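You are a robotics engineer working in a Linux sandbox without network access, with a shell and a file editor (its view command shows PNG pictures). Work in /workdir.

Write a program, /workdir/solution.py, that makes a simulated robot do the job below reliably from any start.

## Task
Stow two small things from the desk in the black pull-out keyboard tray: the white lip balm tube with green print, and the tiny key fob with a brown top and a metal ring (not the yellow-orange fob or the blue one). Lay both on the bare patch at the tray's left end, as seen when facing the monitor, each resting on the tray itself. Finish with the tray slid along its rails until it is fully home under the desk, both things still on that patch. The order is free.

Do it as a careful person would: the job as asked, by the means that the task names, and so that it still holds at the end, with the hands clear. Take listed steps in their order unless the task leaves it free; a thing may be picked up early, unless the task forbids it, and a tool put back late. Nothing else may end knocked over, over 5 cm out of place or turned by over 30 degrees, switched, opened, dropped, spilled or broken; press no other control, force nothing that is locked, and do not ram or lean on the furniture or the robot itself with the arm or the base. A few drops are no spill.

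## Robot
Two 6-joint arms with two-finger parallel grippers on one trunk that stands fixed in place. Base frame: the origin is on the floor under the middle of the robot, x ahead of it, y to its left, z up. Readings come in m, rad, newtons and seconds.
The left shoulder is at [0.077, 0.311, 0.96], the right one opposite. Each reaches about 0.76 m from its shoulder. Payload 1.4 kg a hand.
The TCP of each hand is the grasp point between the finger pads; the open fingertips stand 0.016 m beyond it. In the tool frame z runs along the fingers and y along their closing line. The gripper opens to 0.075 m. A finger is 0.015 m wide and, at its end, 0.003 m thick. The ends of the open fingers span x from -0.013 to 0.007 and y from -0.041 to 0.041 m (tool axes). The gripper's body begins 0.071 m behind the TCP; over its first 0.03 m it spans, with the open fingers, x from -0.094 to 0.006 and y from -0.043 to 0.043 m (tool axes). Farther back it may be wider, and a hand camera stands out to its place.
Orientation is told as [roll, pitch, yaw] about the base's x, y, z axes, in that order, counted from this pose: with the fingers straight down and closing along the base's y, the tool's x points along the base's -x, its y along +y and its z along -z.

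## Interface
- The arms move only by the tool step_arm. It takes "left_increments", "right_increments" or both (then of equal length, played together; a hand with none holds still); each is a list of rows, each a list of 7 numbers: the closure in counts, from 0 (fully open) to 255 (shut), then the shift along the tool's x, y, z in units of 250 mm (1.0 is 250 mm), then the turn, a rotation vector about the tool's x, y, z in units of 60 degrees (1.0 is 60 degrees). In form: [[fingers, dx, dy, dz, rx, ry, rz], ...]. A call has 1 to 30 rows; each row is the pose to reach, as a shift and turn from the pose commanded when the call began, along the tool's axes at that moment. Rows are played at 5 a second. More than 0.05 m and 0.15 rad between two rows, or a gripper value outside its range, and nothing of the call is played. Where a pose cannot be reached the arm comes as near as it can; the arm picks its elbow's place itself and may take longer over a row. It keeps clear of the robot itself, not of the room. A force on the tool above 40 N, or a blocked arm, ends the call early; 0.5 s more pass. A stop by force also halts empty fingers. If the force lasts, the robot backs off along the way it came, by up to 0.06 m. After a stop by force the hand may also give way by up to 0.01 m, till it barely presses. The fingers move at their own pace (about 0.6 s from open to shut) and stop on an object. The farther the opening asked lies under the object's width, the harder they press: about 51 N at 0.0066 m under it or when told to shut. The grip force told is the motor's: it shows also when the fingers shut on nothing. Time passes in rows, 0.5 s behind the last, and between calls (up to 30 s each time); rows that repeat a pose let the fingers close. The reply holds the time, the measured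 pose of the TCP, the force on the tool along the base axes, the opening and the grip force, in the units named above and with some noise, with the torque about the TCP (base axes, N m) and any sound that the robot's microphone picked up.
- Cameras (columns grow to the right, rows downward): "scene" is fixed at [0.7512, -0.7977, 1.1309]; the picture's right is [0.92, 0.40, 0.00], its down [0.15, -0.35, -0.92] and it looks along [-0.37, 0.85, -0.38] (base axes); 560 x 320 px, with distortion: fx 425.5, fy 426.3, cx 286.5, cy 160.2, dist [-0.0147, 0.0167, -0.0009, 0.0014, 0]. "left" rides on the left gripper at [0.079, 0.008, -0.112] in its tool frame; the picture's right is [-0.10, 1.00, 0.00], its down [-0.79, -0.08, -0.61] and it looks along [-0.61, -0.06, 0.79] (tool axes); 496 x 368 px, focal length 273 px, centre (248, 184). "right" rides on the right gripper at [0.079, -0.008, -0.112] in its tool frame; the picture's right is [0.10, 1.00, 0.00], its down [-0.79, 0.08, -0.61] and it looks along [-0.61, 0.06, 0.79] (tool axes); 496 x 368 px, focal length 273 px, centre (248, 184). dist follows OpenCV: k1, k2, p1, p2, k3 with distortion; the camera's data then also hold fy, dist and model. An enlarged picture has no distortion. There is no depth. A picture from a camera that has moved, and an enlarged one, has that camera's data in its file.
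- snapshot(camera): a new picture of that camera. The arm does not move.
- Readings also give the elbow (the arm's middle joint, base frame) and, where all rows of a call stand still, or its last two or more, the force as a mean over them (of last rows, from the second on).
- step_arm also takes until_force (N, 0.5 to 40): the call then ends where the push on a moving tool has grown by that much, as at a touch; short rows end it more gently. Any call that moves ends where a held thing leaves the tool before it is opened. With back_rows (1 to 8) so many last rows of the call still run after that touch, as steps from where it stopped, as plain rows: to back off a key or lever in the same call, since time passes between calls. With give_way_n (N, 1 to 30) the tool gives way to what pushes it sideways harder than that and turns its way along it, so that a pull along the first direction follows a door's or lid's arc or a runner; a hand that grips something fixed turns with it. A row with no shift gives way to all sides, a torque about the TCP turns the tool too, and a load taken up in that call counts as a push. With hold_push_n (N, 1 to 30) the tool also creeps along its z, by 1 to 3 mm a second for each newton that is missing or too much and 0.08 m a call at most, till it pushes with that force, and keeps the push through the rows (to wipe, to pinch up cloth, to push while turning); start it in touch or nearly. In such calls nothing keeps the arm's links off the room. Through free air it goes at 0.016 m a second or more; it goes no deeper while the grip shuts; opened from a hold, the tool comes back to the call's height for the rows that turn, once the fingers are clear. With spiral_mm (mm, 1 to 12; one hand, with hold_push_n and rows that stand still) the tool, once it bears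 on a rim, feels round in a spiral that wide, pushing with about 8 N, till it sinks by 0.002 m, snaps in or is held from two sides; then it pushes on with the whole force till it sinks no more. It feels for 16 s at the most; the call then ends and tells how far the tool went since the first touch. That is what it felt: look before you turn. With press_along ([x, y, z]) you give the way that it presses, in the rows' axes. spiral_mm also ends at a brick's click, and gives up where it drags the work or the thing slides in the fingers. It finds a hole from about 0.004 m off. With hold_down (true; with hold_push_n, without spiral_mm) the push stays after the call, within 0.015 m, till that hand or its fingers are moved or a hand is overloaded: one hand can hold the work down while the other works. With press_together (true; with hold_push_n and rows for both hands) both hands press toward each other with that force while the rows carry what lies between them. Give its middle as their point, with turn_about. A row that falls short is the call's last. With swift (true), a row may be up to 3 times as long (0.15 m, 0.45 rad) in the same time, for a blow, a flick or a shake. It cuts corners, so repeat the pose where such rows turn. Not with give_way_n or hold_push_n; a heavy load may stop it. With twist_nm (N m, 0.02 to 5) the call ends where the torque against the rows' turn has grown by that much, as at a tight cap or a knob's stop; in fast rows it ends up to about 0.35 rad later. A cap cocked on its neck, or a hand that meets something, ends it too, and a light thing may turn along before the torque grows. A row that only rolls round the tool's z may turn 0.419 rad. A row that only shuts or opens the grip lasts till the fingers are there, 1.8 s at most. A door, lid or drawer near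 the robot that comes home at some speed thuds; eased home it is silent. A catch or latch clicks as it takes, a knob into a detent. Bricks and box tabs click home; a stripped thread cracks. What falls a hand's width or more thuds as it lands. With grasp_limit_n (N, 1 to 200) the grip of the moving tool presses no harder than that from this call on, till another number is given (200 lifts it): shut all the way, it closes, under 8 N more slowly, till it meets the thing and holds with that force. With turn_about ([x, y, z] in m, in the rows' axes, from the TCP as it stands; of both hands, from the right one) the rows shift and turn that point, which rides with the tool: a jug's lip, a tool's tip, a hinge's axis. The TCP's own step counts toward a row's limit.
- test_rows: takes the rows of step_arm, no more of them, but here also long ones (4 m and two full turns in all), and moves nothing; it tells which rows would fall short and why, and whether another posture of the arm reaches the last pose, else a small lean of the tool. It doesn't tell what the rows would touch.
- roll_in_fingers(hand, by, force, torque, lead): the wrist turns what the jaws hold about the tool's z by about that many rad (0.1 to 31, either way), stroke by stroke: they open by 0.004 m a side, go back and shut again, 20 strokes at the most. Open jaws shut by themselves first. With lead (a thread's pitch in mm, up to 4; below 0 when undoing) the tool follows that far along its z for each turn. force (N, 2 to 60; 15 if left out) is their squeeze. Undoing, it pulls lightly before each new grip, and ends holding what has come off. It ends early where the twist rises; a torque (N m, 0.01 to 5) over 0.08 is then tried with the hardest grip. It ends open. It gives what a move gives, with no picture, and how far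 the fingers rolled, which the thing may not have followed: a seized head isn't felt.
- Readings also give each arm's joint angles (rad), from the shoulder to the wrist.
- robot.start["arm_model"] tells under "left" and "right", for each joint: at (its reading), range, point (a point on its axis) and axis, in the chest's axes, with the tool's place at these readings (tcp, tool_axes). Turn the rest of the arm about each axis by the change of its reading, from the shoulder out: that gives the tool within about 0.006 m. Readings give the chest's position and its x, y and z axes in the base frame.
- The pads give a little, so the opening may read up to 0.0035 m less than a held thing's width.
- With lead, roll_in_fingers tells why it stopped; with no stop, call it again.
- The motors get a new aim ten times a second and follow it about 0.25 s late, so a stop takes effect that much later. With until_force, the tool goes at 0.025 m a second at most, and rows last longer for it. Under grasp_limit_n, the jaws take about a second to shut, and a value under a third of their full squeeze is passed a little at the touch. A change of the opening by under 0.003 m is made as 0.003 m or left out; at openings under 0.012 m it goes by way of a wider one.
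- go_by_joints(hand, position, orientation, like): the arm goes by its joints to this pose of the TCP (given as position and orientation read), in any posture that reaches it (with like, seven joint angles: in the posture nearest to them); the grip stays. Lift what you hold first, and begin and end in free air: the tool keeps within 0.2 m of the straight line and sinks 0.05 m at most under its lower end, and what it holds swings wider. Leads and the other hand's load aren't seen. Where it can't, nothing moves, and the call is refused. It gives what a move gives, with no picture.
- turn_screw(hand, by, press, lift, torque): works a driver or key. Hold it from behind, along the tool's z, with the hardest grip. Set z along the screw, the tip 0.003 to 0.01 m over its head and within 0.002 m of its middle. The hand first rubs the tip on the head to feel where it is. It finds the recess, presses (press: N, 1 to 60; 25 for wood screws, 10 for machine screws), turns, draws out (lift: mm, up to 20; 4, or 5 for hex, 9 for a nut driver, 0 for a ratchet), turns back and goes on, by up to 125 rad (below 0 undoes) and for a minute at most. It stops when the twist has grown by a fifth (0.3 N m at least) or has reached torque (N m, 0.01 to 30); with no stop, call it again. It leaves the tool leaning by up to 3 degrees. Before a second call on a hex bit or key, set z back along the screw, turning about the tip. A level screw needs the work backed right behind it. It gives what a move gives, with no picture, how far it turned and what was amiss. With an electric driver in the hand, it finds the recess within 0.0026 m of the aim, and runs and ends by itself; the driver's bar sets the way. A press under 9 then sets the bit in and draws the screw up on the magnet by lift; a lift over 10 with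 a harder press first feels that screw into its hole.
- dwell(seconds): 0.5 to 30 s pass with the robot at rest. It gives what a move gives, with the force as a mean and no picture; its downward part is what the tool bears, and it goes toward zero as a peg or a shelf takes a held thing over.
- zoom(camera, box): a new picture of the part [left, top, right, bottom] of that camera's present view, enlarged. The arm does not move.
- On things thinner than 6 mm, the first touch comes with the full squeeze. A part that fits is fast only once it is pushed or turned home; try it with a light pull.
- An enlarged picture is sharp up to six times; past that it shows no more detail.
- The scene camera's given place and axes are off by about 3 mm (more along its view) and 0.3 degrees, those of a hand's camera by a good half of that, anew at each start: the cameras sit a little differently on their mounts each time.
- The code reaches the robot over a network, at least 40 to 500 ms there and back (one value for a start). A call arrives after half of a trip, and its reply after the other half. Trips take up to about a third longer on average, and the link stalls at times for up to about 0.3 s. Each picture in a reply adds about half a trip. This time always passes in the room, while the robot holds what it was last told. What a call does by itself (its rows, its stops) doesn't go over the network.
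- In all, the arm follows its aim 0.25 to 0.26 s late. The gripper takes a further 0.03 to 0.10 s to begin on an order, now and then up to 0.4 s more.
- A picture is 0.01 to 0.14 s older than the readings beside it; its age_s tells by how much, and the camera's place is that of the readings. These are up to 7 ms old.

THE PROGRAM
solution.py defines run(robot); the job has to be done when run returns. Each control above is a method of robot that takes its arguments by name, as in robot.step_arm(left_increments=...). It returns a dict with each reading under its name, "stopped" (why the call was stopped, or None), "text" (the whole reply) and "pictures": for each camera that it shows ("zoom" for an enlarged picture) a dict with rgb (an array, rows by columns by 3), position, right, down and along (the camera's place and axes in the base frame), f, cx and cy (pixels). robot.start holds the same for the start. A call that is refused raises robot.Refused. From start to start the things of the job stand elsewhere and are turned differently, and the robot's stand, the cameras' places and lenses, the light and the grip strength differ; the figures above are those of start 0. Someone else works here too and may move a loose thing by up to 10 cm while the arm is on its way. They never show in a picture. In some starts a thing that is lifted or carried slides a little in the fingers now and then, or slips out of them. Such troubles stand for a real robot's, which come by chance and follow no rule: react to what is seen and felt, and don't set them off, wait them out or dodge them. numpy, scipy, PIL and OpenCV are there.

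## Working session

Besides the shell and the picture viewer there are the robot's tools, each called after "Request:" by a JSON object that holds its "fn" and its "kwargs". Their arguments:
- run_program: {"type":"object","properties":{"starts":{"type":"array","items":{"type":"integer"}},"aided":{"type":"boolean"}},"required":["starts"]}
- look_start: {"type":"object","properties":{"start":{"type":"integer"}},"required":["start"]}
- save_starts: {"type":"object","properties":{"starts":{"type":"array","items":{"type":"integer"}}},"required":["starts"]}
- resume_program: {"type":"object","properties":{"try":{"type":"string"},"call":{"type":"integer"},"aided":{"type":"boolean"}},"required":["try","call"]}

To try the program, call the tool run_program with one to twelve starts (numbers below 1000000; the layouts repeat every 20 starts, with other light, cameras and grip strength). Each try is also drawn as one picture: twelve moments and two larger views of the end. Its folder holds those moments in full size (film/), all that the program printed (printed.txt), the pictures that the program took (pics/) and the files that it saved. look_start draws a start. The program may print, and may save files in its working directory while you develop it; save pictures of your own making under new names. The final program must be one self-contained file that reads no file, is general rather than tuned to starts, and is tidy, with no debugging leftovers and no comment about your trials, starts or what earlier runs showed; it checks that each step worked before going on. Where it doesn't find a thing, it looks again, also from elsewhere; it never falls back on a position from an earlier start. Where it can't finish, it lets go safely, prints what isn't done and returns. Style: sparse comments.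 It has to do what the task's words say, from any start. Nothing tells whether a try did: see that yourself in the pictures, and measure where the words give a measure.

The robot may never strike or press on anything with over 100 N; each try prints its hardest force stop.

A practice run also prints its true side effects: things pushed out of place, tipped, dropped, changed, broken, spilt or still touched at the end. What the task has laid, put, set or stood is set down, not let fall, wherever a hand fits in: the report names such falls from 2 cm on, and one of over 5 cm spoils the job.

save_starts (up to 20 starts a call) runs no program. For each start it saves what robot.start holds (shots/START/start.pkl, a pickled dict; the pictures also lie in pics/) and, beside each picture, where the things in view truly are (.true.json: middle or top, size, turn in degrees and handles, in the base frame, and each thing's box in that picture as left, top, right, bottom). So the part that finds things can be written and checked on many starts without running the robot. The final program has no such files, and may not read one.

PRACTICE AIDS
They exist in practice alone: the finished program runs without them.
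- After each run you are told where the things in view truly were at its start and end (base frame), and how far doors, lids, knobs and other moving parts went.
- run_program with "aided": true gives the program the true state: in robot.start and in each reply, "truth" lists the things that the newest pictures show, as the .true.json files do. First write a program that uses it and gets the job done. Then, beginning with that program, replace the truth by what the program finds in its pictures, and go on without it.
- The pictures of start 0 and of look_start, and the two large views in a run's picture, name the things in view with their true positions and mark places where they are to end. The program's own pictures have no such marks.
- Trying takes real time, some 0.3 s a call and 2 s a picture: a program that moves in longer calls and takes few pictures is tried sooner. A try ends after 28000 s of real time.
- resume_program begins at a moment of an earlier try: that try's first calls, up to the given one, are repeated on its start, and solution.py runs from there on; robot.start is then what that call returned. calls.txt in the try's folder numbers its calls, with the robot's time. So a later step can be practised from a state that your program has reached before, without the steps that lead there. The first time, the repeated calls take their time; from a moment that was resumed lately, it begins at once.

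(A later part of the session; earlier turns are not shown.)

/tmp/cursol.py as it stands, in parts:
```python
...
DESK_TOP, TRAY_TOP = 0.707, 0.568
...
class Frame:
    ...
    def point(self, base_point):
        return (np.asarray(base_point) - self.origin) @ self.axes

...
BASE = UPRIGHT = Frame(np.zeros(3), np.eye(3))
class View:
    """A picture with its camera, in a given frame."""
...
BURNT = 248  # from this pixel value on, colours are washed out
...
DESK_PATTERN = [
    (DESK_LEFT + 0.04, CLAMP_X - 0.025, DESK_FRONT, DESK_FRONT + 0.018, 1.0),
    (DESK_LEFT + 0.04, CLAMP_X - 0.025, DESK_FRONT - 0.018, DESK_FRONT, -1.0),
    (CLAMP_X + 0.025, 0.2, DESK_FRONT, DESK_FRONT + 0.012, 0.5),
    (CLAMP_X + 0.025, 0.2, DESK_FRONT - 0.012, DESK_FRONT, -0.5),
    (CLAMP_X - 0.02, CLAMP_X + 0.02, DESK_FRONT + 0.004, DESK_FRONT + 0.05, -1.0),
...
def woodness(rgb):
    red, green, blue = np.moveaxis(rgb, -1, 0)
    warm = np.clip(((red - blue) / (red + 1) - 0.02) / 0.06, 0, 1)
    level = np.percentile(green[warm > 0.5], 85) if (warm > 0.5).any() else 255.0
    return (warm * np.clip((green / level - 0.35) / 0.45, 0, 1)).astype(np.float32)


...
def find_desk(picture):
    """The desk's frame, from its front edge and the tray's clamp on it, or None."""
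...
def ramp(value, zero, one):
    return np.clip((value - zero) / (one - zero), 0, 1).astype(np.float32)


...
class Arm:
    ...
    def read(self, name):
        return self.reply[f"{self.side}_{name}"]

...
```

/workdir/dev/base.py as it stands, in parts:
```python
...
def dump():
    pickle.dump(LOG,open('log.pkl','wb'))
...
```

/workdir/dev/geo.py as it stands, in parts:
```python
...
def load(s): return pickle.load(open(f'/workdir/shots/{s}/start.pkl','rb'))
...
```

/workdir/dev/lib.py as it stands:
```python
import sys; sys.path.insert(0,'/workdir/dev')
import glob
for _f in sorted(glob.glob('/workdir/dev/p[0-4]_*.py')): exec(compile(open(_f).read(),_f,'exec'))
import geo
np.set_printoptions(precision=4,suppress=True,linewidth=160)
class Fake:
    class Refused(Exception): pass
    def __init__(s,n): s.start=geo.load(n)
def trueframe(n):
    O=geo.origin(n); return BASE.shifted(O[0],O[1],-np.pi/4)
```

View /tmp/m.png

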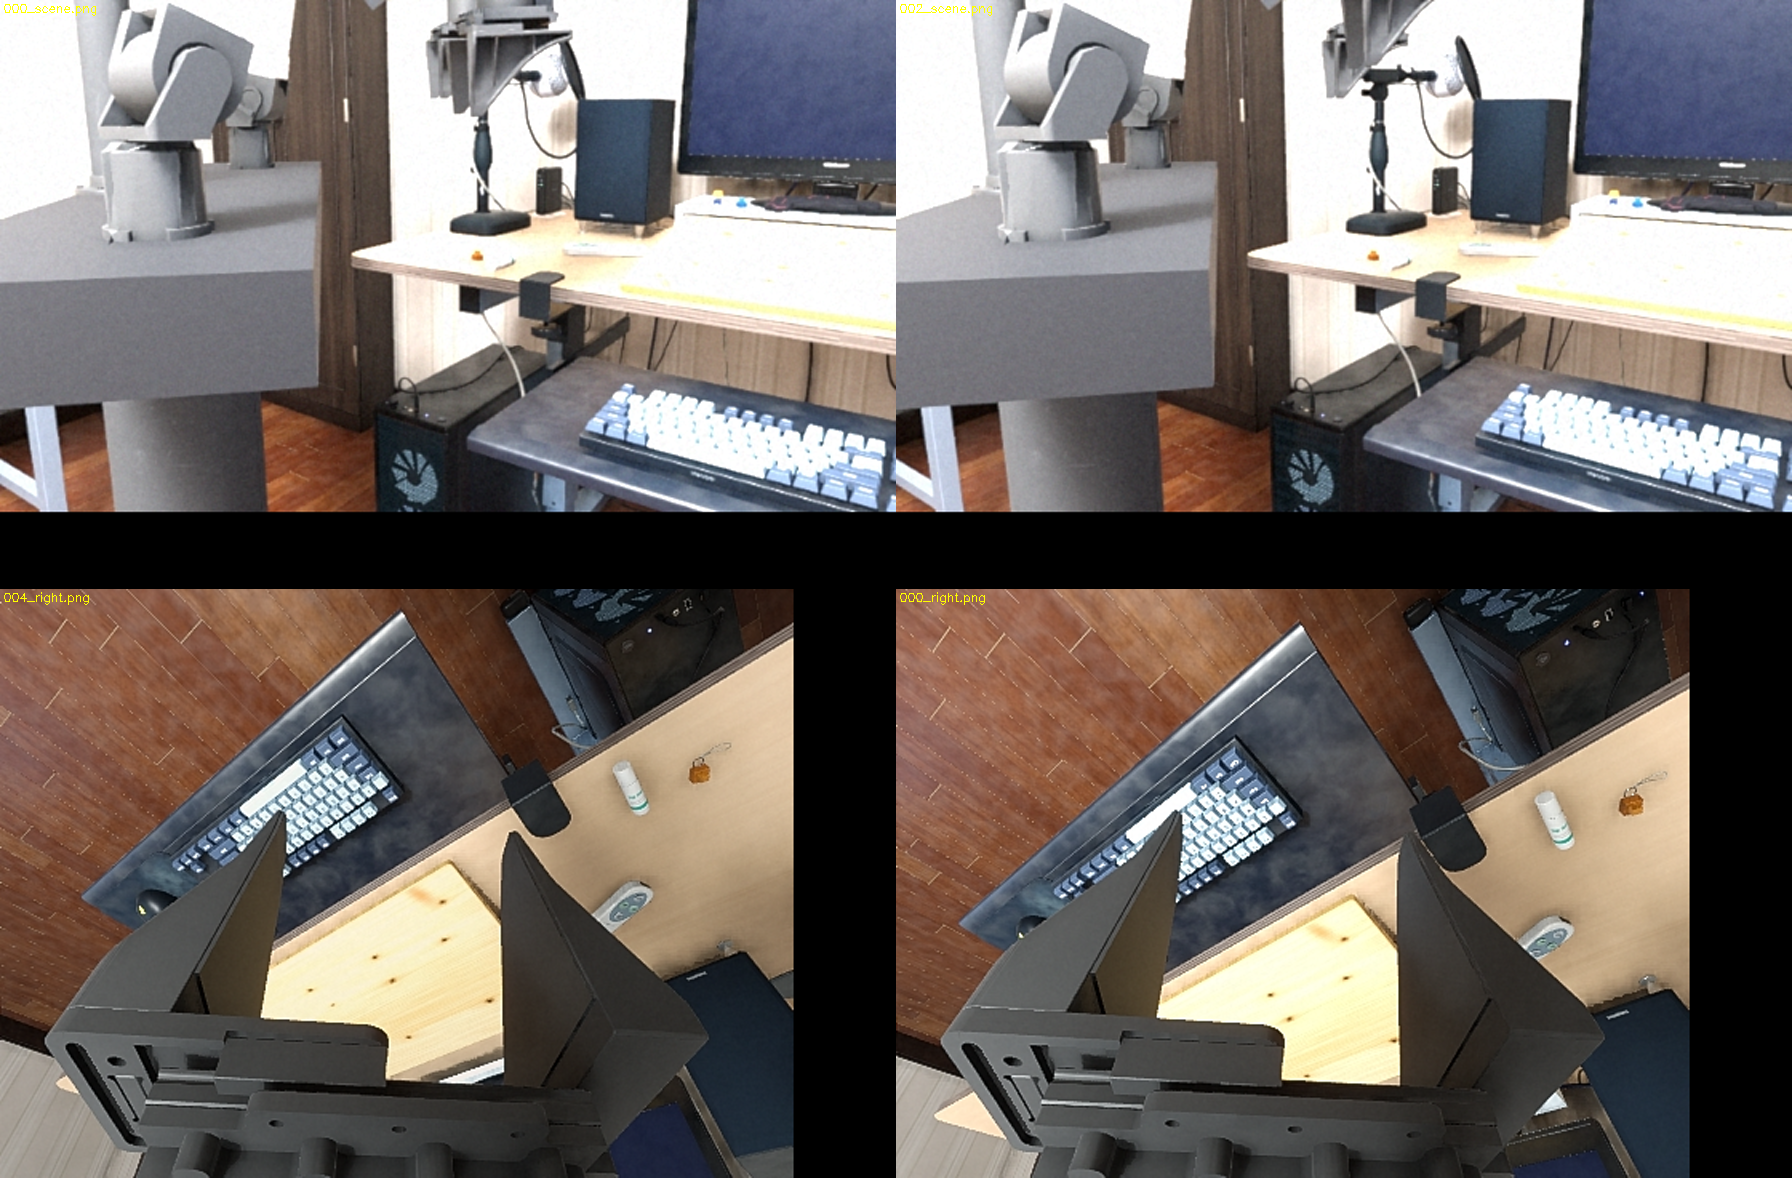

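```bash
cd /workdir/dev; cat geo.py | head -40; cat > /tmp/d.py <<'E'
exec(open('/workdir/dev/lib.py').read())
import pickle
L=pickle.load(open('/workdir/runs/030_start829/log.pkl','rb'))
_m=match
def match(*a):
    r=_m(*a); print('   ',round(r[0],2),trueframe(9).point([r[1],r[2],0]),round(np.degrees(r[3]),1)); return r
for i,c in ((0,'scene'),(2,'scene'),(4,'right'),(0,'right'),(0,'left')):
    p=L[i][2]['pictures'][c]; print(i,c,(p['rgb'].min(-1)>248).mean(),(p['rgb'][...,0]>248).mean()); find_desk(p)
p=L[0][2]['pictures']['scene']; print(p['rgb'][160:190:2,280],p['rgb'][100,255])
E
python /tmp/d.py
cat > /tmp/c.py <<'E'
import re,glob,numpy as np
def arr(s): return np.array([float(v) for v in s.split()])
R=[]
for d in sorted(glob.glob('/workdir/runs/0[1-3]*')):
    try: T=open(d+'/trace.txt').read().split('\n')
    except Exception: continue
    seg=[];h=None;tot=np.zeros(2)
    for l in T:
        m=re.match(r'find_tray \[(.*?)\]',l)
        if m: tot+=arr(m.group(1))
        m=re.match(r'  push \[\d+\] @\[(.*?)\]\((.*?)\) d\[(.*?)\] F\[(.*?)\] tray (.*)',l)
        if m and m.group(5)!='None': seg.append((arr(m.group(1)),float(m.group(5)),arr(m.group(4)),arr(m.group(3))))
        if 'feel_tray' in l:
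            seg=[]
            try: h=float(l.split('-> ')[1].split()[0])
            except: pass
    mv=[s for s in seg if 0.15<s[1]<0.236]
    end=[s for s in seg if s[1]<0.001]
    if mv and h and end:
        mid=[s for s in seg if s[0][1]>-0.088 and s[1]<0.236][0]
        first=[s for s in seg if s[3][1]>9 and s[0][2]<h+0.012][0]
        R.append([*tot,first[0][1],mid[0][1]-(0.24-mid[1]),0.24-mid[1],end[0][0][1]-0.24])
        print(d[14:].ljust(14),np.round(np.array(R[-1])*1000))
R=np.array(R)*1000
print('total',R[:,:2].mean(0),R[:,:2].std(0),np.linalg.norm(R[:,:2],axis=1).max())
print('edge',R[:,3].mean(),R[:,3].std(),'in left frame',(R[:,3]-R[:,1]).mean(),(R[:,3]-R[:,1]).std())
for k in (2,3): print('end-',k,np.percentile(R[:,5]-R[:,k],[0,10,50,90,100]))
E
python /tmp/c.py
```

```text
import numpy as np, cv2, pickle, json
U=np.array([1,-1,0])/2**.5; V=np.array([1,1,0])/2**.5; Z=np.array([0,0,1.])
def load(s): return pickle.load(open(f'/workdir/shots/{s}/start.pkl','rb'))
def things(s,c='scene'):
    return {t['name']+('_top' if 'top' in t else ''):t for t in json.load(open(f'/workdir/shots/{s}/pics/000_{c}.true.json'))['things']}
def origin(s):
    p=np.array(things(s)['keyboard tray_top']['top']); p[2]=0; return p
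def proj(c,P):
    d=np.asarray(P,float)-c['position']; z=d@c['along']; x=d@c['right']/z; y=d@c['down']/z
    if 'dist' in c:
        k1,k2,p1,p2,k3=c['dist']; r=x*x+y*y; g=1+k1*r+k2*r*r+k3*r**3
        x,y=x*g+2*p1*x*y+p2*(r+2*x*x), y*g+p1*(r+2*y*y)+2*p2*x*y
    return np.stack([c['cx']+c['f']*x,c['cy']+c.get('fy',c['f'])*y],-1)
def ortho(c,O,z,ur,vr,res):
    u,v=np.meshgrid(np.arange(ur[0],ur[1],res),np.arange(vr[1],vr[0],-res))
    px=proj(c,O+u[...,None]*U+v[...,None]*V+z*Z).astype(np.float32)-0.5
    return cv2.remap(c['rgb'],px[...,0],px[...,1],cv2.INTER_CUBIC)
def grid(im,ur,vr,res,st=0.05):
    im=im.copy()
    for u in np.arange(np.ceil(ur[0]/st)*st,ur[1],st):
        for v in np.arange(np.ceil(vr[0]/st)*st,vr[1],st):
            cv2.drawMarker(im,(int(round((u-ur[0])/res)),int(round((vr[1]-v)/res))),(255,0,0) if abs(u)+abs(v)>1e-6 else (0,255,0),0,5)
    return im
from scipy.spatial.transform import Rotation as Rot
from scipy.optimize import least_squares
DOWN=np.diag([-1.,1,-1])
def fk(m,q,chest=(0,0,0.96),pts=False):
    R=np.eye(3); t=np.zeros(3); P=[];A=[]
    for a,p,q0,qi in zip(m['axis'],m['point'],m['at'],q):
        a=np.array(a);p=np.array(p); P.append(R@p+t+chest); A.append(R@a)
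        Ri=Rot.from_rotvec(a*(qi-q0)).as_matrix()
        t=t+R@(p-Ri@p); R=R@Ri
    out=R@np.array(m['tcp'])+t+chest, R@np.array(m['tool_axes']).T
    return out+(np.array(P),np.array(A)) if pts else out
def ik(m,p,R,q0=None):
    idx=[0,1,3,4,5,6]; rg=np.array(m['range'])[idx]
    def full(x): q=np.zeros(7); q[idx]=x; return q
    def f(x):
        a,b=fk(m,full(x)); return np.r_[a-p,0.2*Rot.from_matrix(b@R.T).as_rotvec()]
    r=least_squares(f,np.array(m['at'] if q0 is None else q0)[idx],bounds=(rg[:,0],rg[:,1]))
0 scene 0.20296316964285716 0.24666294642857142
    1.68 [-0.475   0.1075  0.    ] -98.0
    1.65 [-0.4798  0.1139  0.    ] -98.0
2 scene 0.21083147321428572 0.2539118303571429
    1.68 [-0.475   0.1075  0.    ] -98.0
    1.65 [-0.4825  0.1059  0.    ] -99.5
4 right 0.00032323807854137447 0.04516019460028051
    2.63 [ 0.0078 -0.0492  0.    ] -48.0
    2.64 [ 0.008  -0.0462  0.    ] -47.5
0 right 0.006826349929873772 0.06866343793828893
    1.96 [ 0.0081 -0.0452  0.    ] -48.0
    1.96 [ 0.0082 -0.0422  0.    ] -47.5
0 left 0.0012491234221598878 0.07802638499298738
    2.14 [-0.0015 -0.0124  0.    ] -46.0
    2.16 [-0.0035 -0.0123  0.    ] -46.2
[[255 255 255]
 [255 255 255]
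 [253 252 253]
 [250 250 249]
 [255 255 248]
 [180 158 143]
 [183 160 150]
 [170 146 136]
 [210 195 181]
 [255 254 243]
 [253 250 245]
 [255 255 249]
 [255 253 250]
 [255 255 254]
 [254 253 253]] [255 255 254]
010_start12    [  19.  -23. -146. -137.   50. -146.]
010_start17    [  -1.    4. -130. -126.   58. -126.]
010_start20    [  14.  -12. -130. -128.   59. -127.]
010_start21    [  -1.   -4. -126. -120.   39. -123.]
010_start36    [  37.  -35. -136. -135.   62. -134.]
011_start10    [ -13.   10. -128. -122.   39. -125.]
011_start31    [  -9.   -4. -123. -118.   44. -124.]
011_start6     [  -9.  -10. -134. -132.   62. -128.]
011_start7     [ -11.   -2. -132. -130.   60. -123.]
011_start9     [  -9.   -8. -140. -139.   59. -113.]
012_start11    [  -4.   -9. -126. -124.   45. -128.]
012_start12    [  13.  -21. -146. -138.   73. -147.]
012_start13    [ -13.   19. -129. -125.   39. -125.]
012_start15    [ -11.   -5. -129. -126.   45. -131.]
012_start18    [ -10.    3. -121. -115.   40. -116.]
012_start31    [ -10.   -4. -123. -118.   49. -124.]
012_start36    [  37.  -37. -136. -132.   64. -132.]
012_start8     [  12.  -16. -133. -132.   57. -132.]
013_start40    [  -4.   -4. -119. -117.   39. -117.]
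013_start41    [  12.  -14. -134. -133.   59. -134.]
013_start42    [  18.  -27. -143. -139.   56. -142.]
013_start43    [ -14.    4. -126. -126.   40. -123.]
013_start44    [   8.   -3. -128. -126.   54. -123.]
013_start45    [   4.   -9. -116. -114.   42. -107.]
013_start46    [   6.  -18. -140. -139.   58. -134.]
013_start47    [  -7.    7. -120. -118.   42. -108.]
013_start56    [  16.  -27. -119. -118.   43. -118.]
013_start76    [  41.  -35. -133. -131.   43. -130.]
014_start0     [   8.  -14. -130. -128.   56. -129.]
014_start1     [  10.  -17. -136. -134.   60. -136.]
014_start2     [  -8.   -1. -123. -122.   37. -121.]
014_start4     [ -15.    6. -123. -121.   38. -115.]
014_start9     [  -9.   -8. -137. -136.   62. -126.]
015_start0     [   8.  -13. -130. -128.   40. -128.]
015_start10    [ -14.   10. -127. -124.   58. -127.]
015_start14    [   7.   -2. -129. -127.   60. -127.]
017_start4     [ -16.    6. -123. -121.   39. -116.]
017_start5     [  21.  -33. -136. -135.   57. -131.]
018_start1     [  10.  -17. -136. -131.   63. -134.]
018_start12    [  14.  -20. -146. -142.   77. -147.]
023_start511   [  15.  -26. -142. -139.   81. -144.]
023_start513   [  -7.    7. -132. -132.   56. -131.]
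023_start514   [  -1.    5. -118. -116.   39. -115.]
023_start515   [  -4.   -4. -131. -124.   62. -129.]
023_start516   [  25.  -25. -127. -121.   42. -122.]
028_start1015  [  35.  -25. -150. -145.   57. -150.]
028_start1017  [ -12.   26. -115. -112.   35. -109.]
028_start22    [ -29.   10. -118. -116.   36. -113.]
028_start717   [ -14.   21. -120. -117.   38. -115.]
total [ 2.84489796 -8.04897959] [15.76178615 14.92229017] 53.766346351598045
edge -127.18571428571427 8.277311009683059 in left frame -119.13673469387754 11.644718411743424
end- 2 [-2.2 -1.   2.5  8.3 26.5]
end- 3 [-9.   -4.7   0.4   5.94 25.4 ]
```

Request:
{"fn": "save_starts", "kwargs": {"starts": [820,821,822,823,824,825,826,827,828,829,710,711,712,713,714,715,717,718,719]}}

```text
shots/820: start.pkl, pics/000_scene.true.json, pics/000_right.true.json, pics/000_left.true.json
shots/821: start.pkl, pics/000_scene.true.json, pics/000_right.true.json, pics/000_left.true.json
shots/822: start.pkl, pics/000_scene.true.json, pics/000_right.true.json, pics/000_left.true.json
shots/823: start.pkl, pics/000_scene.true.json, pics/000_right.true.json, pics/000_left.true.json
shots/824: start.pkl, pics/000_scene.true.json, pics/000_right.true.json, pics/000_left.true.json
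shots/825: start.pkl, pics/000_scene.true.json, pics/000_right.true.json, pics/000_left.true.json
shots/826: start.pkl, pics/000_scene.true.json, pics/000_right.true.json, pics/000_left.true.json
shots/827: start.pkl, pics/000_scene.true.json, pics/000_right.true.json, pics/000_left.true.json
shots/828: start.pkl, pics/000_scene.true.json, pics/000_right.true.json, pics/000_left.true.json
shots/829: start.pkl, pics/000_scene.true.json, pics/000_right.true.json, pics/000_left.true.json
shots/710: start.pkl, pics/000_scene.true.json, pics/000_right.true.json, pics/000_left.true.json
shots/711: start.pkl, pics/000_scene.true.json, pics/000_right.true.json, pics/000_left.true.json
shots/712: start.pkl, pics/000_scene.true.json, pics/000_right.true.json, pics/000_left.true.json
shots/713: start.pkl, pics/000_scene.true.json, pics/000_right.true.json, pics/000_left.true.json
shots/714: start.pkl, pics/000_scene.true.json, pics/000_right.true.json, pics/000_left.true.json
shots/715: start.pkl, pics/000_scene.true.json, pics/000_right.true.json, pics/000_left.true.json
shots/717: start.pkl, pics/000_scene.true.json, pics/000_right.true.json, pics/000_left.true.json
shots/718: start.pkl, pics/000_scene.true.json, pics/000_right.true.json, pics/000_left.true.json
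shots/719: start.pkl, pics/000_scene.true.json, pics/000_right.true.json, pics/000_left.true.json
```

Request:
{"fn": "save_starts", "kwargs": {"starts": [2000,2001,2002,2003,2004,2005,2006,2007,2008,2009,2010,2011,2012,2013,2014,2015,2016,2017,2018,2019]}}

```text
shots/2000: start.pkl, pics/000_scene.true.json, pics/000_right.true.json, pics/000_left.true.json
shots/2001: start.pkl, pics/000_scene.true.json, pics/000_right.true.json, pics/000_left.true.json
shots/2002: start.pkl, pics/000_scene.true.json, pics/000_right.true.json, pics/000_left.true.json
shots/2003: start.pkl, pics/000_scene.true.json, pics/000_right.true.json, pics/000_left.true.json
shots/2004: start.pkl, pics/000_scene.true.json, pics/000_right.true.json, pics/000_left.true.json
shots/2005: start.pkl, pics/000_scene.true.json, pics/000_right.true.json, pics/000_left.true.json
shots/2006: start.pkl, pics/000_scene.true.json, pics/000_right.true.json, pics/000_left.true.json
shots/2007: start.pkl, pics/000_scene.true.json, pics/000_right.true.json, pics/000_left.true.json
shots/2008: start.pkl, pics/000_scene.true.json, pics/000_right.true.json, pics/000_left.true.json
shots/2009: start.pkl, pics/000_scene.true.json, pics/000_right.true.json, pics/000_left.true.json
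shots/2010: start.pkl, pics/000_scene.true.json, pics/000_right.true.json, pics/000_left.true.json
shots/2011: start.pkl, pics/000_scene.true.json, pics/000_right.true.json, pics/000_left.true.json
shots/2012: start.pkl, pics/000_scene.true.json, pics/000_right.true.json, pics/000_left.true.json
shots/2013: start.pkl, pics/000_scene.true.json, pics/000_right.true.json, pics/000_left.true.json
shots/2014: start.pkl, pics/000_scene.true.json, pics/000_right.true.json, pics/000_left.true.json
shots/2015: start.pkl, pics/000_scene.true.json, pics/000_right.true.json, pics/000_left.true.json
shots/2016: start.pkl, pics/000_scene.true.json, pics/000_right.true.json, pics/000_left.true.json
shots/2017: start.pkl, pics/000_scene.true.json, pics/000_right.true.json, pics/000_left.true.json
shots/2018: start.pkl, pics/000_scene.true.json, pics/000_right.true.json, pics/000_left.true.json
shots/2019: start.pkl, pics/000_scene.true.json, pics/000_right.true.json, pics/000_left.true.json
```

Request:
{"fn": "save_starts", "kwargs": {"starts": [2020,2021,2022,2023,2024,2025,2026,2027,2028,2029,2030,2031,2032,2033,2034,2035,2036,2037,2038,2039]}}

```text
shots/2020: start.pkl, pics/000_scene.true.json, pics/000_right.true.json, pics/000_left.true.json
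shots/2021: start.pkl, pics/000_scene.true.json, pics/000_right.true.json, pics/000_left.true.json
shots/2022: start.pkl, pics/000_scene.true.json, pics/000_right.true.json, pics/000_left.true.json
shots/2023: start.pkl, pics/000_scene.true.json, pics/000_right.true.json, pics/000_left.true.json
shots/2024: start.pkl, pics/000_scene.true.json, pics/000_right.true.json, pics/000_left.true.json
shots/2025: start.pkl, pics/000_scene.true.json, pics/000_right.true.json, pics/000_left.true.json
shots/2026: start.pkl, pics/000_scene.true.json, pics/000_right.true.json, pics/000_left.true.json
shots/2027: start.pkl, pics/000_scene.true.json, pics/000_right.true.json, pics/000_left.true.json
shots/2028: start.pkl, pics/000_scene.true.json, pics/000_right.true.json, pics/000_left.true.json
shots/2029: start.pkl, pics/000_scene.true.json, pics/000_right.true.json, pics/000_left.true.json
shots/2030: start.pkl, pics/000_scene.true.json, pics/000_right.true.json, pics/000_left.true.json
shots/2031: start.pkl, pics/000_scene.true.json, pics/000_right.true.json, pics/000_left.true.json
shots/2032: start.pkl, pics/000_scene.true.json, pics/000_right.true.json, pics/000_left.true.json
shots/2033: start.pkl, pics/000_scene.true.json, pics/000_right.true.json, pics/000_left.true.json
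shots/2034: start.pkl, pics/000_scene.true.json, pics/000_right.true.json, pics/000_left.true.json
shots/2035: start.pkl, pics/000_scene.true.json, pics/000_right.true.json, pics/000_left.true.json
shots/2036: start.pkl, pics/000_scene.true.json, pics/000_right.true.json, pics/000_left.true.json
shots/2037: start.pkl, pics/000_scene.true.json, pics/000_right.true.json, pics/000_left.true.json
shots/2038: start.pkl, pics/000_scene.true.json, pics/000_right.true.json, pics/000_left.true.json
shots/2039: start.pkl, pics/000_scene.true.json, pics/000_right.true.json, pics/000_left.true.json
```

Request:
{"fn": "save_starts", "kwargs": {"starts": [2040,2041,2042,2043,2044,2045,2046,2047,2048,2049,2050,2051,2052,2053,2054,2055,2056,2057,2058,2059]}}

```text
shots/2040: start.pkl, pics/000_scene.true.json, pics/000_right.true.json, pics/000_left.true.json
shots/2041: start.pkl, pics/000_scene.true.json, pics/000_right.true.json, pics/000_left.true.json
shots/2042: start.pkl, pics/000_scene.true.json, pics/000_right.true.json, pics/000_left.true.json
shots/2043: start.pkl, pics/000_scene.true.json, pics/000_right.true.json, pics/000_left.true.json
shots/2044: start.pkl, pics/000_scene.true.json, pics/000_right.true.json, pics/000_left.true.json
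shots/2045: start.pkl, pics/000_scene.true.json, pics/000_right.true.json, pics/000_left.true.json
shots/2046: start.pkl, pics/000_scene.true.json, pics/000_right.true.json, pics/000_left.true.json
shots/2047: start.pkl, pics/000_scene.true.json, pics/000_right.true.json, pics/000_left.true.json
shots/2048: start.pkl, pics/000_scene.true.json, pics/000_right.true.json, pics/000_left.true.json
shots/2049: start.pkl, pics/000_scene.true.json, pics/000_right.true.json, pics/000_left.true.json
shots/2050: start.pkl, pics/000_scene.true.json, pics/000_right.true.json, pics/000_left.true.json
shots/2051: start.pkl, pics/000_scene.true.json, pics/000_right.true.json, pics/000_left.true.json
shots/2052: start.pkl, pics/000_scene.true.json, pics/000_right.true.json, pics/000_left.true.json
shots/2053: start.pkl, pics/000_scene.true.json, pics/000_right.true.json, pics/000_left.true.json
shots/2054: start.pkl, pics/000_scene.true.json, pics/000_right.true.json, pics/000_left.true.json
shots/2055: start.pkl, pics/000_scene.true.json, pics/000_right.true.json, pics/000_left.true.json
shots/2056: start.pkl, pics/000_scene.true.json, pics/000_right.true.json, pics/000_left.true.json
shots/2057: start.pkl, pics/000_scene.true.json, pics/000_right.true.json, pics/000_left.true.json
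shots/2058: start.pkl, pics/000_scene.true.json, pics/000_right.true.json, pics/000_left.true.json
shots/2059: start.pkl, pics/000_scene.true.json, pics/000_right.true.json, pics/000_left.true.json
```

```bash
cd /workdir/dev; nproc; cat > desk2.py <<'E'
exec(open('/workdir/dev/lib.py').read())
import os,pickle
from multiprocessing import Pool
cv2.setNumThreads(1)
def one(n):
    pic=geo.load(n)['pictures']['scene']; F=trueframe(n%20); res=[]
    for g in GAINS:
        p=dict(pic); p['rgb']=np.clip(pic['rgb']*np.array(g),0,255)
        view = View(p, BASE)
        bright = view.rgb[view.rgb[..., 1] >= np.median(view.rgb[..., 1])] + 1
        wb = [1.0, 1.0, np.clip(np.median(bright[:, 0] / bright[:, 2]), 0.85, 1.12)]
        wood = np.maximum(woodness(view.rgb * wb), view.rgb[..., 0] > BURNT)
        glare = ramp(view.rgb[...,0]/np.percentile(view.rgb[...,0],95),0.8,0.95)
        row=[(view.rgb[...,0]>BURNT).mean()]
        for im in (wood,glare):
            _, x, y, a = match(view, im, DESK_PATTERN, DESK_TOP, (0.45, 0.0), np.radians(np.arange(-170, -9, 2)), 0.36, 0.004)
            s, x, y, a = match(view, im, DESK_PATTERN, DESK_TOP, (x, y), a + np.radians(np.arange(-3, 3.1, 0.25)), 0.02, 0.001)
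            row+=[s,*F.point([x,y,0])[:2]*1000,np.degrees(a)+45]
        res.append(row)
    return n,res
GAINS=[(1,1,1),(1.5,1.5,1.5)]
if __name__=='__main__':
    R=Pool(2).map(one,sorted(map(int,os.listdir('/workdir/shots'))))
    pickle.dump(R,open('/tmp/desk2.pkl','wb'))
E
time python desk2.py; cat > /tmp/e.py <<'E'
import pickle,numpy as np
np.set_printoptions(precision=2,suppress=True,linewidth=160)
R=pickle.load(open('/tmp/desk2.pkl','rb')); A=np.array([r[1] for r in R]); K=np.array([r[0] for r in R])
for g in (0,1):
    a=A[:,g]; ew=np.hypot(a[:,2],a[:,3]); eg=np.hypot(a[:,6],a[:,7])
    print('gain',g,len(a),'wood ok',(ew<35).sum(),'glare ok',(eg<35).sum(),'wood wrong max',a[ew>=35,1].max(initial=0),'glare wrong max',a[eg>=35,5].max(initial=0))
    best=np.where((a[:,1]>a[:,5])[:,None],a[:,1:5],a[:,5:9]); e=np.hypot(best[:,1],best[:,2])
    print(' best: min score',np.sort(best[:,0])[:5],'err',np.sort(e)[-5:], 'mean',best[:,1:].mean(0),best[:,1:].std(0), 'wood',a[ew<35,2:5].mean(0),a[ew<35,2:5].std(0))
    for i in np.argsort(a[:,1])[:14]: print('  ',K[i],a[i])
E
python /tmp/e.py
```

```text
2
gain 0 139 wood ok 136 glare ok 16 wood wrong max 2.437523603439331 glare wrong max 2.3051726818084717
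 best: min score [2.17 2.19 2.19 2.21 2.22] err [ 26.89  29.14  35.03  35.28 332.73] mean [-2.04  2.83 -0.62] [13.44 27.56  6.51] wood [-1.28  0.45 -0.06] [9.14 7.45 0.39]
   829 [   0.25    1.65 -479.83  113.91  -53.      2.51    1.99   -2.02    0.75]
   2050 [  0.07   2.17  -5.07  11.09   0.5    1.6  -67.3  347.08 -85.75]
   2043 [  0.05   2.19   0.03   0.9    0.     1.76 138.01   3.27   0.  ]
   2049 [  0.02   2.19   0.95  -1.03   0.5    1.48 -42.32 363.36 -74.5 ]
   2051 [  0.07   2.21 -15.19   7.88  -1.     1.93 -83.74 243.89 -79.5 ]
   2011 [   0.07    2.22  -18.4    16.64    0.      1.89 -118.61  230.26  -71.75]
   1013 [  0.     2.25  -9.16  15.09  -0.5    2.21 -81.61 393.35 -84.5 ]
   18 [  0.     2.25   8.48  -6.2   -0.25   1.39 -64.49 424.79 -78.5 ]
   2056 [  0.02   2.26  -1.45 -12.25  -0.75   1.71 -78.1  345.13 -81.75]
   1009 [   0.07    2.28    3.95   -0.95    0.25    2.08 -109.72  275.1   -74.  ]
   821 [  0.05   2.28   5.     1.92   1.25   1.82 -83.06 363.57 -80.75]
   2029 [   0.      2.28   -2.91   -8.08    0.      2.31 -110.63  313.8   -77.  ]
   712 [   0.02    2.28   -4.58   11.37   -0.75    2.02 -119.44  247.45  -70.75]
   1015 [   0.07    2.29  -28.03   21.43   -1.      2.23 -175.96  342.07  -69.5 ]
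gain 1 139 wood ok 126 glare ok 136 wood wrong max 2.6608004570007324 glare wrong max 2.5650017261505127
 best: min score [1.8  2.2  2.24 2.28 2.29] err [ 29.14  31.12  33.69  39.13 295.75] mean [-0.98 -2.27 -0.73] [13.7  24.68  6.74] wood [-1.72 -5.91 -0.28] [ 8.92 10.68  1.38]
   829 [   0.38    1.55 -158.69 -255.95  -50.25    1.8   112.34 -273.59  -79.75]
   2004 [  0.34   1.72 -20.73  -0.01  -2.5    2.6  -25.85   7.57  -0.75]
   821 [ 0.21  1.77  4.82 -7.85  2.25  2.72  3.    1.87  1.5 ]
   2053 [ 0.23  1.8  -0.58 -9.   -1.75  2.89  3.58  1.1   0.25]
   10 [ 0.24  1.87  0.22 -5.81  0.25  2.67  1.16 -2.82  0.75]
   20 [   0.26    1.87 -416.54   26.18  -51.      2.84   -7.34    1.8     0.25]
   2014 [  0.28   1.89 -12.35   2.74   0.     2.78 -13.35   2.75  -0.25]
   2022 [  0.24   1.92  15.38 -29.08  -0.25   2.45  16.4  -24.08   0.75]
   2043 [ 0.19  1.93  1.03 -0.13  0.5   2.46 -0.25 -0.27 -0.25]
   2056 [  0.17   1.96  -1.83 -11.17   0.     2.2   -0.44 -12.27  -1.  ]
   1000 [   0.28    1.99 -491.57 -246.11   -9.25    2.71   -0.21   -4.07    0.25]
   2001 [  0.2    2.01   3.05 -41.33  -0.75   2.74 -16.99  14.03  -1.  ]
   2009 [  0.29   2.06  -9.26  10.85   0.     2.82 -11.26  10.85   0.  ]
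   2046 [  0.26   2.07 -13.23  10.17  -0.75   2.78 -16.24   9.22  -1.  ]
real	5m0.451s
user	8m16.838s
sys	0m57.276s
```

```bash
cat > /tmp/e.py <<'E'
import pickle,numpy as np
np.set_printoptions(precision=2,suppress=True,linewidth=160)
R=pickle.load(open('/tmp/desk2.pkl','rb')); A=np.array([r[1] for r in R]); K=np.array([r[0] for r in R])
print('burnt',np.sort(A[:,0,0])[-12:])
for g in (0,1):
    a=A[:,g]
    best=np.where(((a[:,1]>a[:,5])|(a[:,0]<0.12))[:,None],a[:,1:5],a[:,5:9]); e=np.hypot(best[:,1],best[:,2])
    print('gain',g,'y range',np.sort(best[:,2])[[0,1,2,-3,-2,-1]],'ang',np.sort(np.abs(best[:,3]))[-4:])
    for i in np.argsort(-e)[:7]: print('  ',K[i],a[i])
    print(' low',[(int(K[i]),round(float(best[i,0]),2)) for i in np.argsort(best[:,0])[:5]])
E
python /tmp/e.py
```

```text
burnt [0.12 0.12 0.12 0.12 0.12 0.12 0.13 0.13 0.13 0.14 0.24 0.25]
gain 0 y range [-24.08 -20.84 -18.4   16.64  18.05  21.43] ang [1.   1.   1.   1.25]
   1015 [   0.07    2.29  -28.03   21.43   -1.      2.23 -175.96  342.07  -69.5 ]
   22 [  0.01   2.44  31.26 -15.81   0.5    1.56 372.19  -8.87   1.  ]
   2022 [   0.07    2.42   16.4   -24.08    0.5     2.19 -114.43  346.08  -76.5 ]
   2020 [   0.09    2.49  -25.5     8.54   -0.25    2.   -171.62  309.72  -69.5 ]
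   2004 [   0.07    2.42  -25.9     6.57   -0.5     1.91 -184.75  208.49  -56.75]
   2040 [  0.09   2.65  15.09 -20.84   1.     1.92 -68.74 209.68 -79.75]
   34 [   0.      2.48  -19.07   16.38   -0.25    2.1  -117.95  308.68  -77.5 ]
 low [(2050, 2.17), (2043, 2.19), (2049, 2.19), (2051, 2.21), (2011, 2.22)]
gain 1 y range [-273.59  -31.08  -26.1    17.4    17.94   22.5 ] ang [ 1.    1.5   1.5  79.75]
   829 [   0.38    1.55 -158.69 -255.95  -50.25    1.8   112.34 -273.59  -79.75]
   1015 [  0.3    2.27  -3.71 -18.    -1.     2.57 -32.02  22.5   -0.75]
   22 [  0.3    2.66  27.77 -26.2   -1.25   2.67  30.25 -14.82   0.5 ]
   2031 [  0.36   2.57  -1.57 -31.08   0.     2.44  -3.78   0.09   2.25]
   2022 [  0.24   1.92  15.38 -29.08  -0.25   2.45  16.4  -24.08   0.75]
   2034 [  0.34   2.74   8.22 -26.1   -0.25   2.68   4.73  -0.99   0.25]
   34 [  0.23   2.41  -5.83  -1.12   4.     2.64 -21.01  17.4   -0.5 ]
 low [(829, 1.8), (2056, 2.2), (2045, 2.24), (2049, 2.28), (1013, 2.29)]
```

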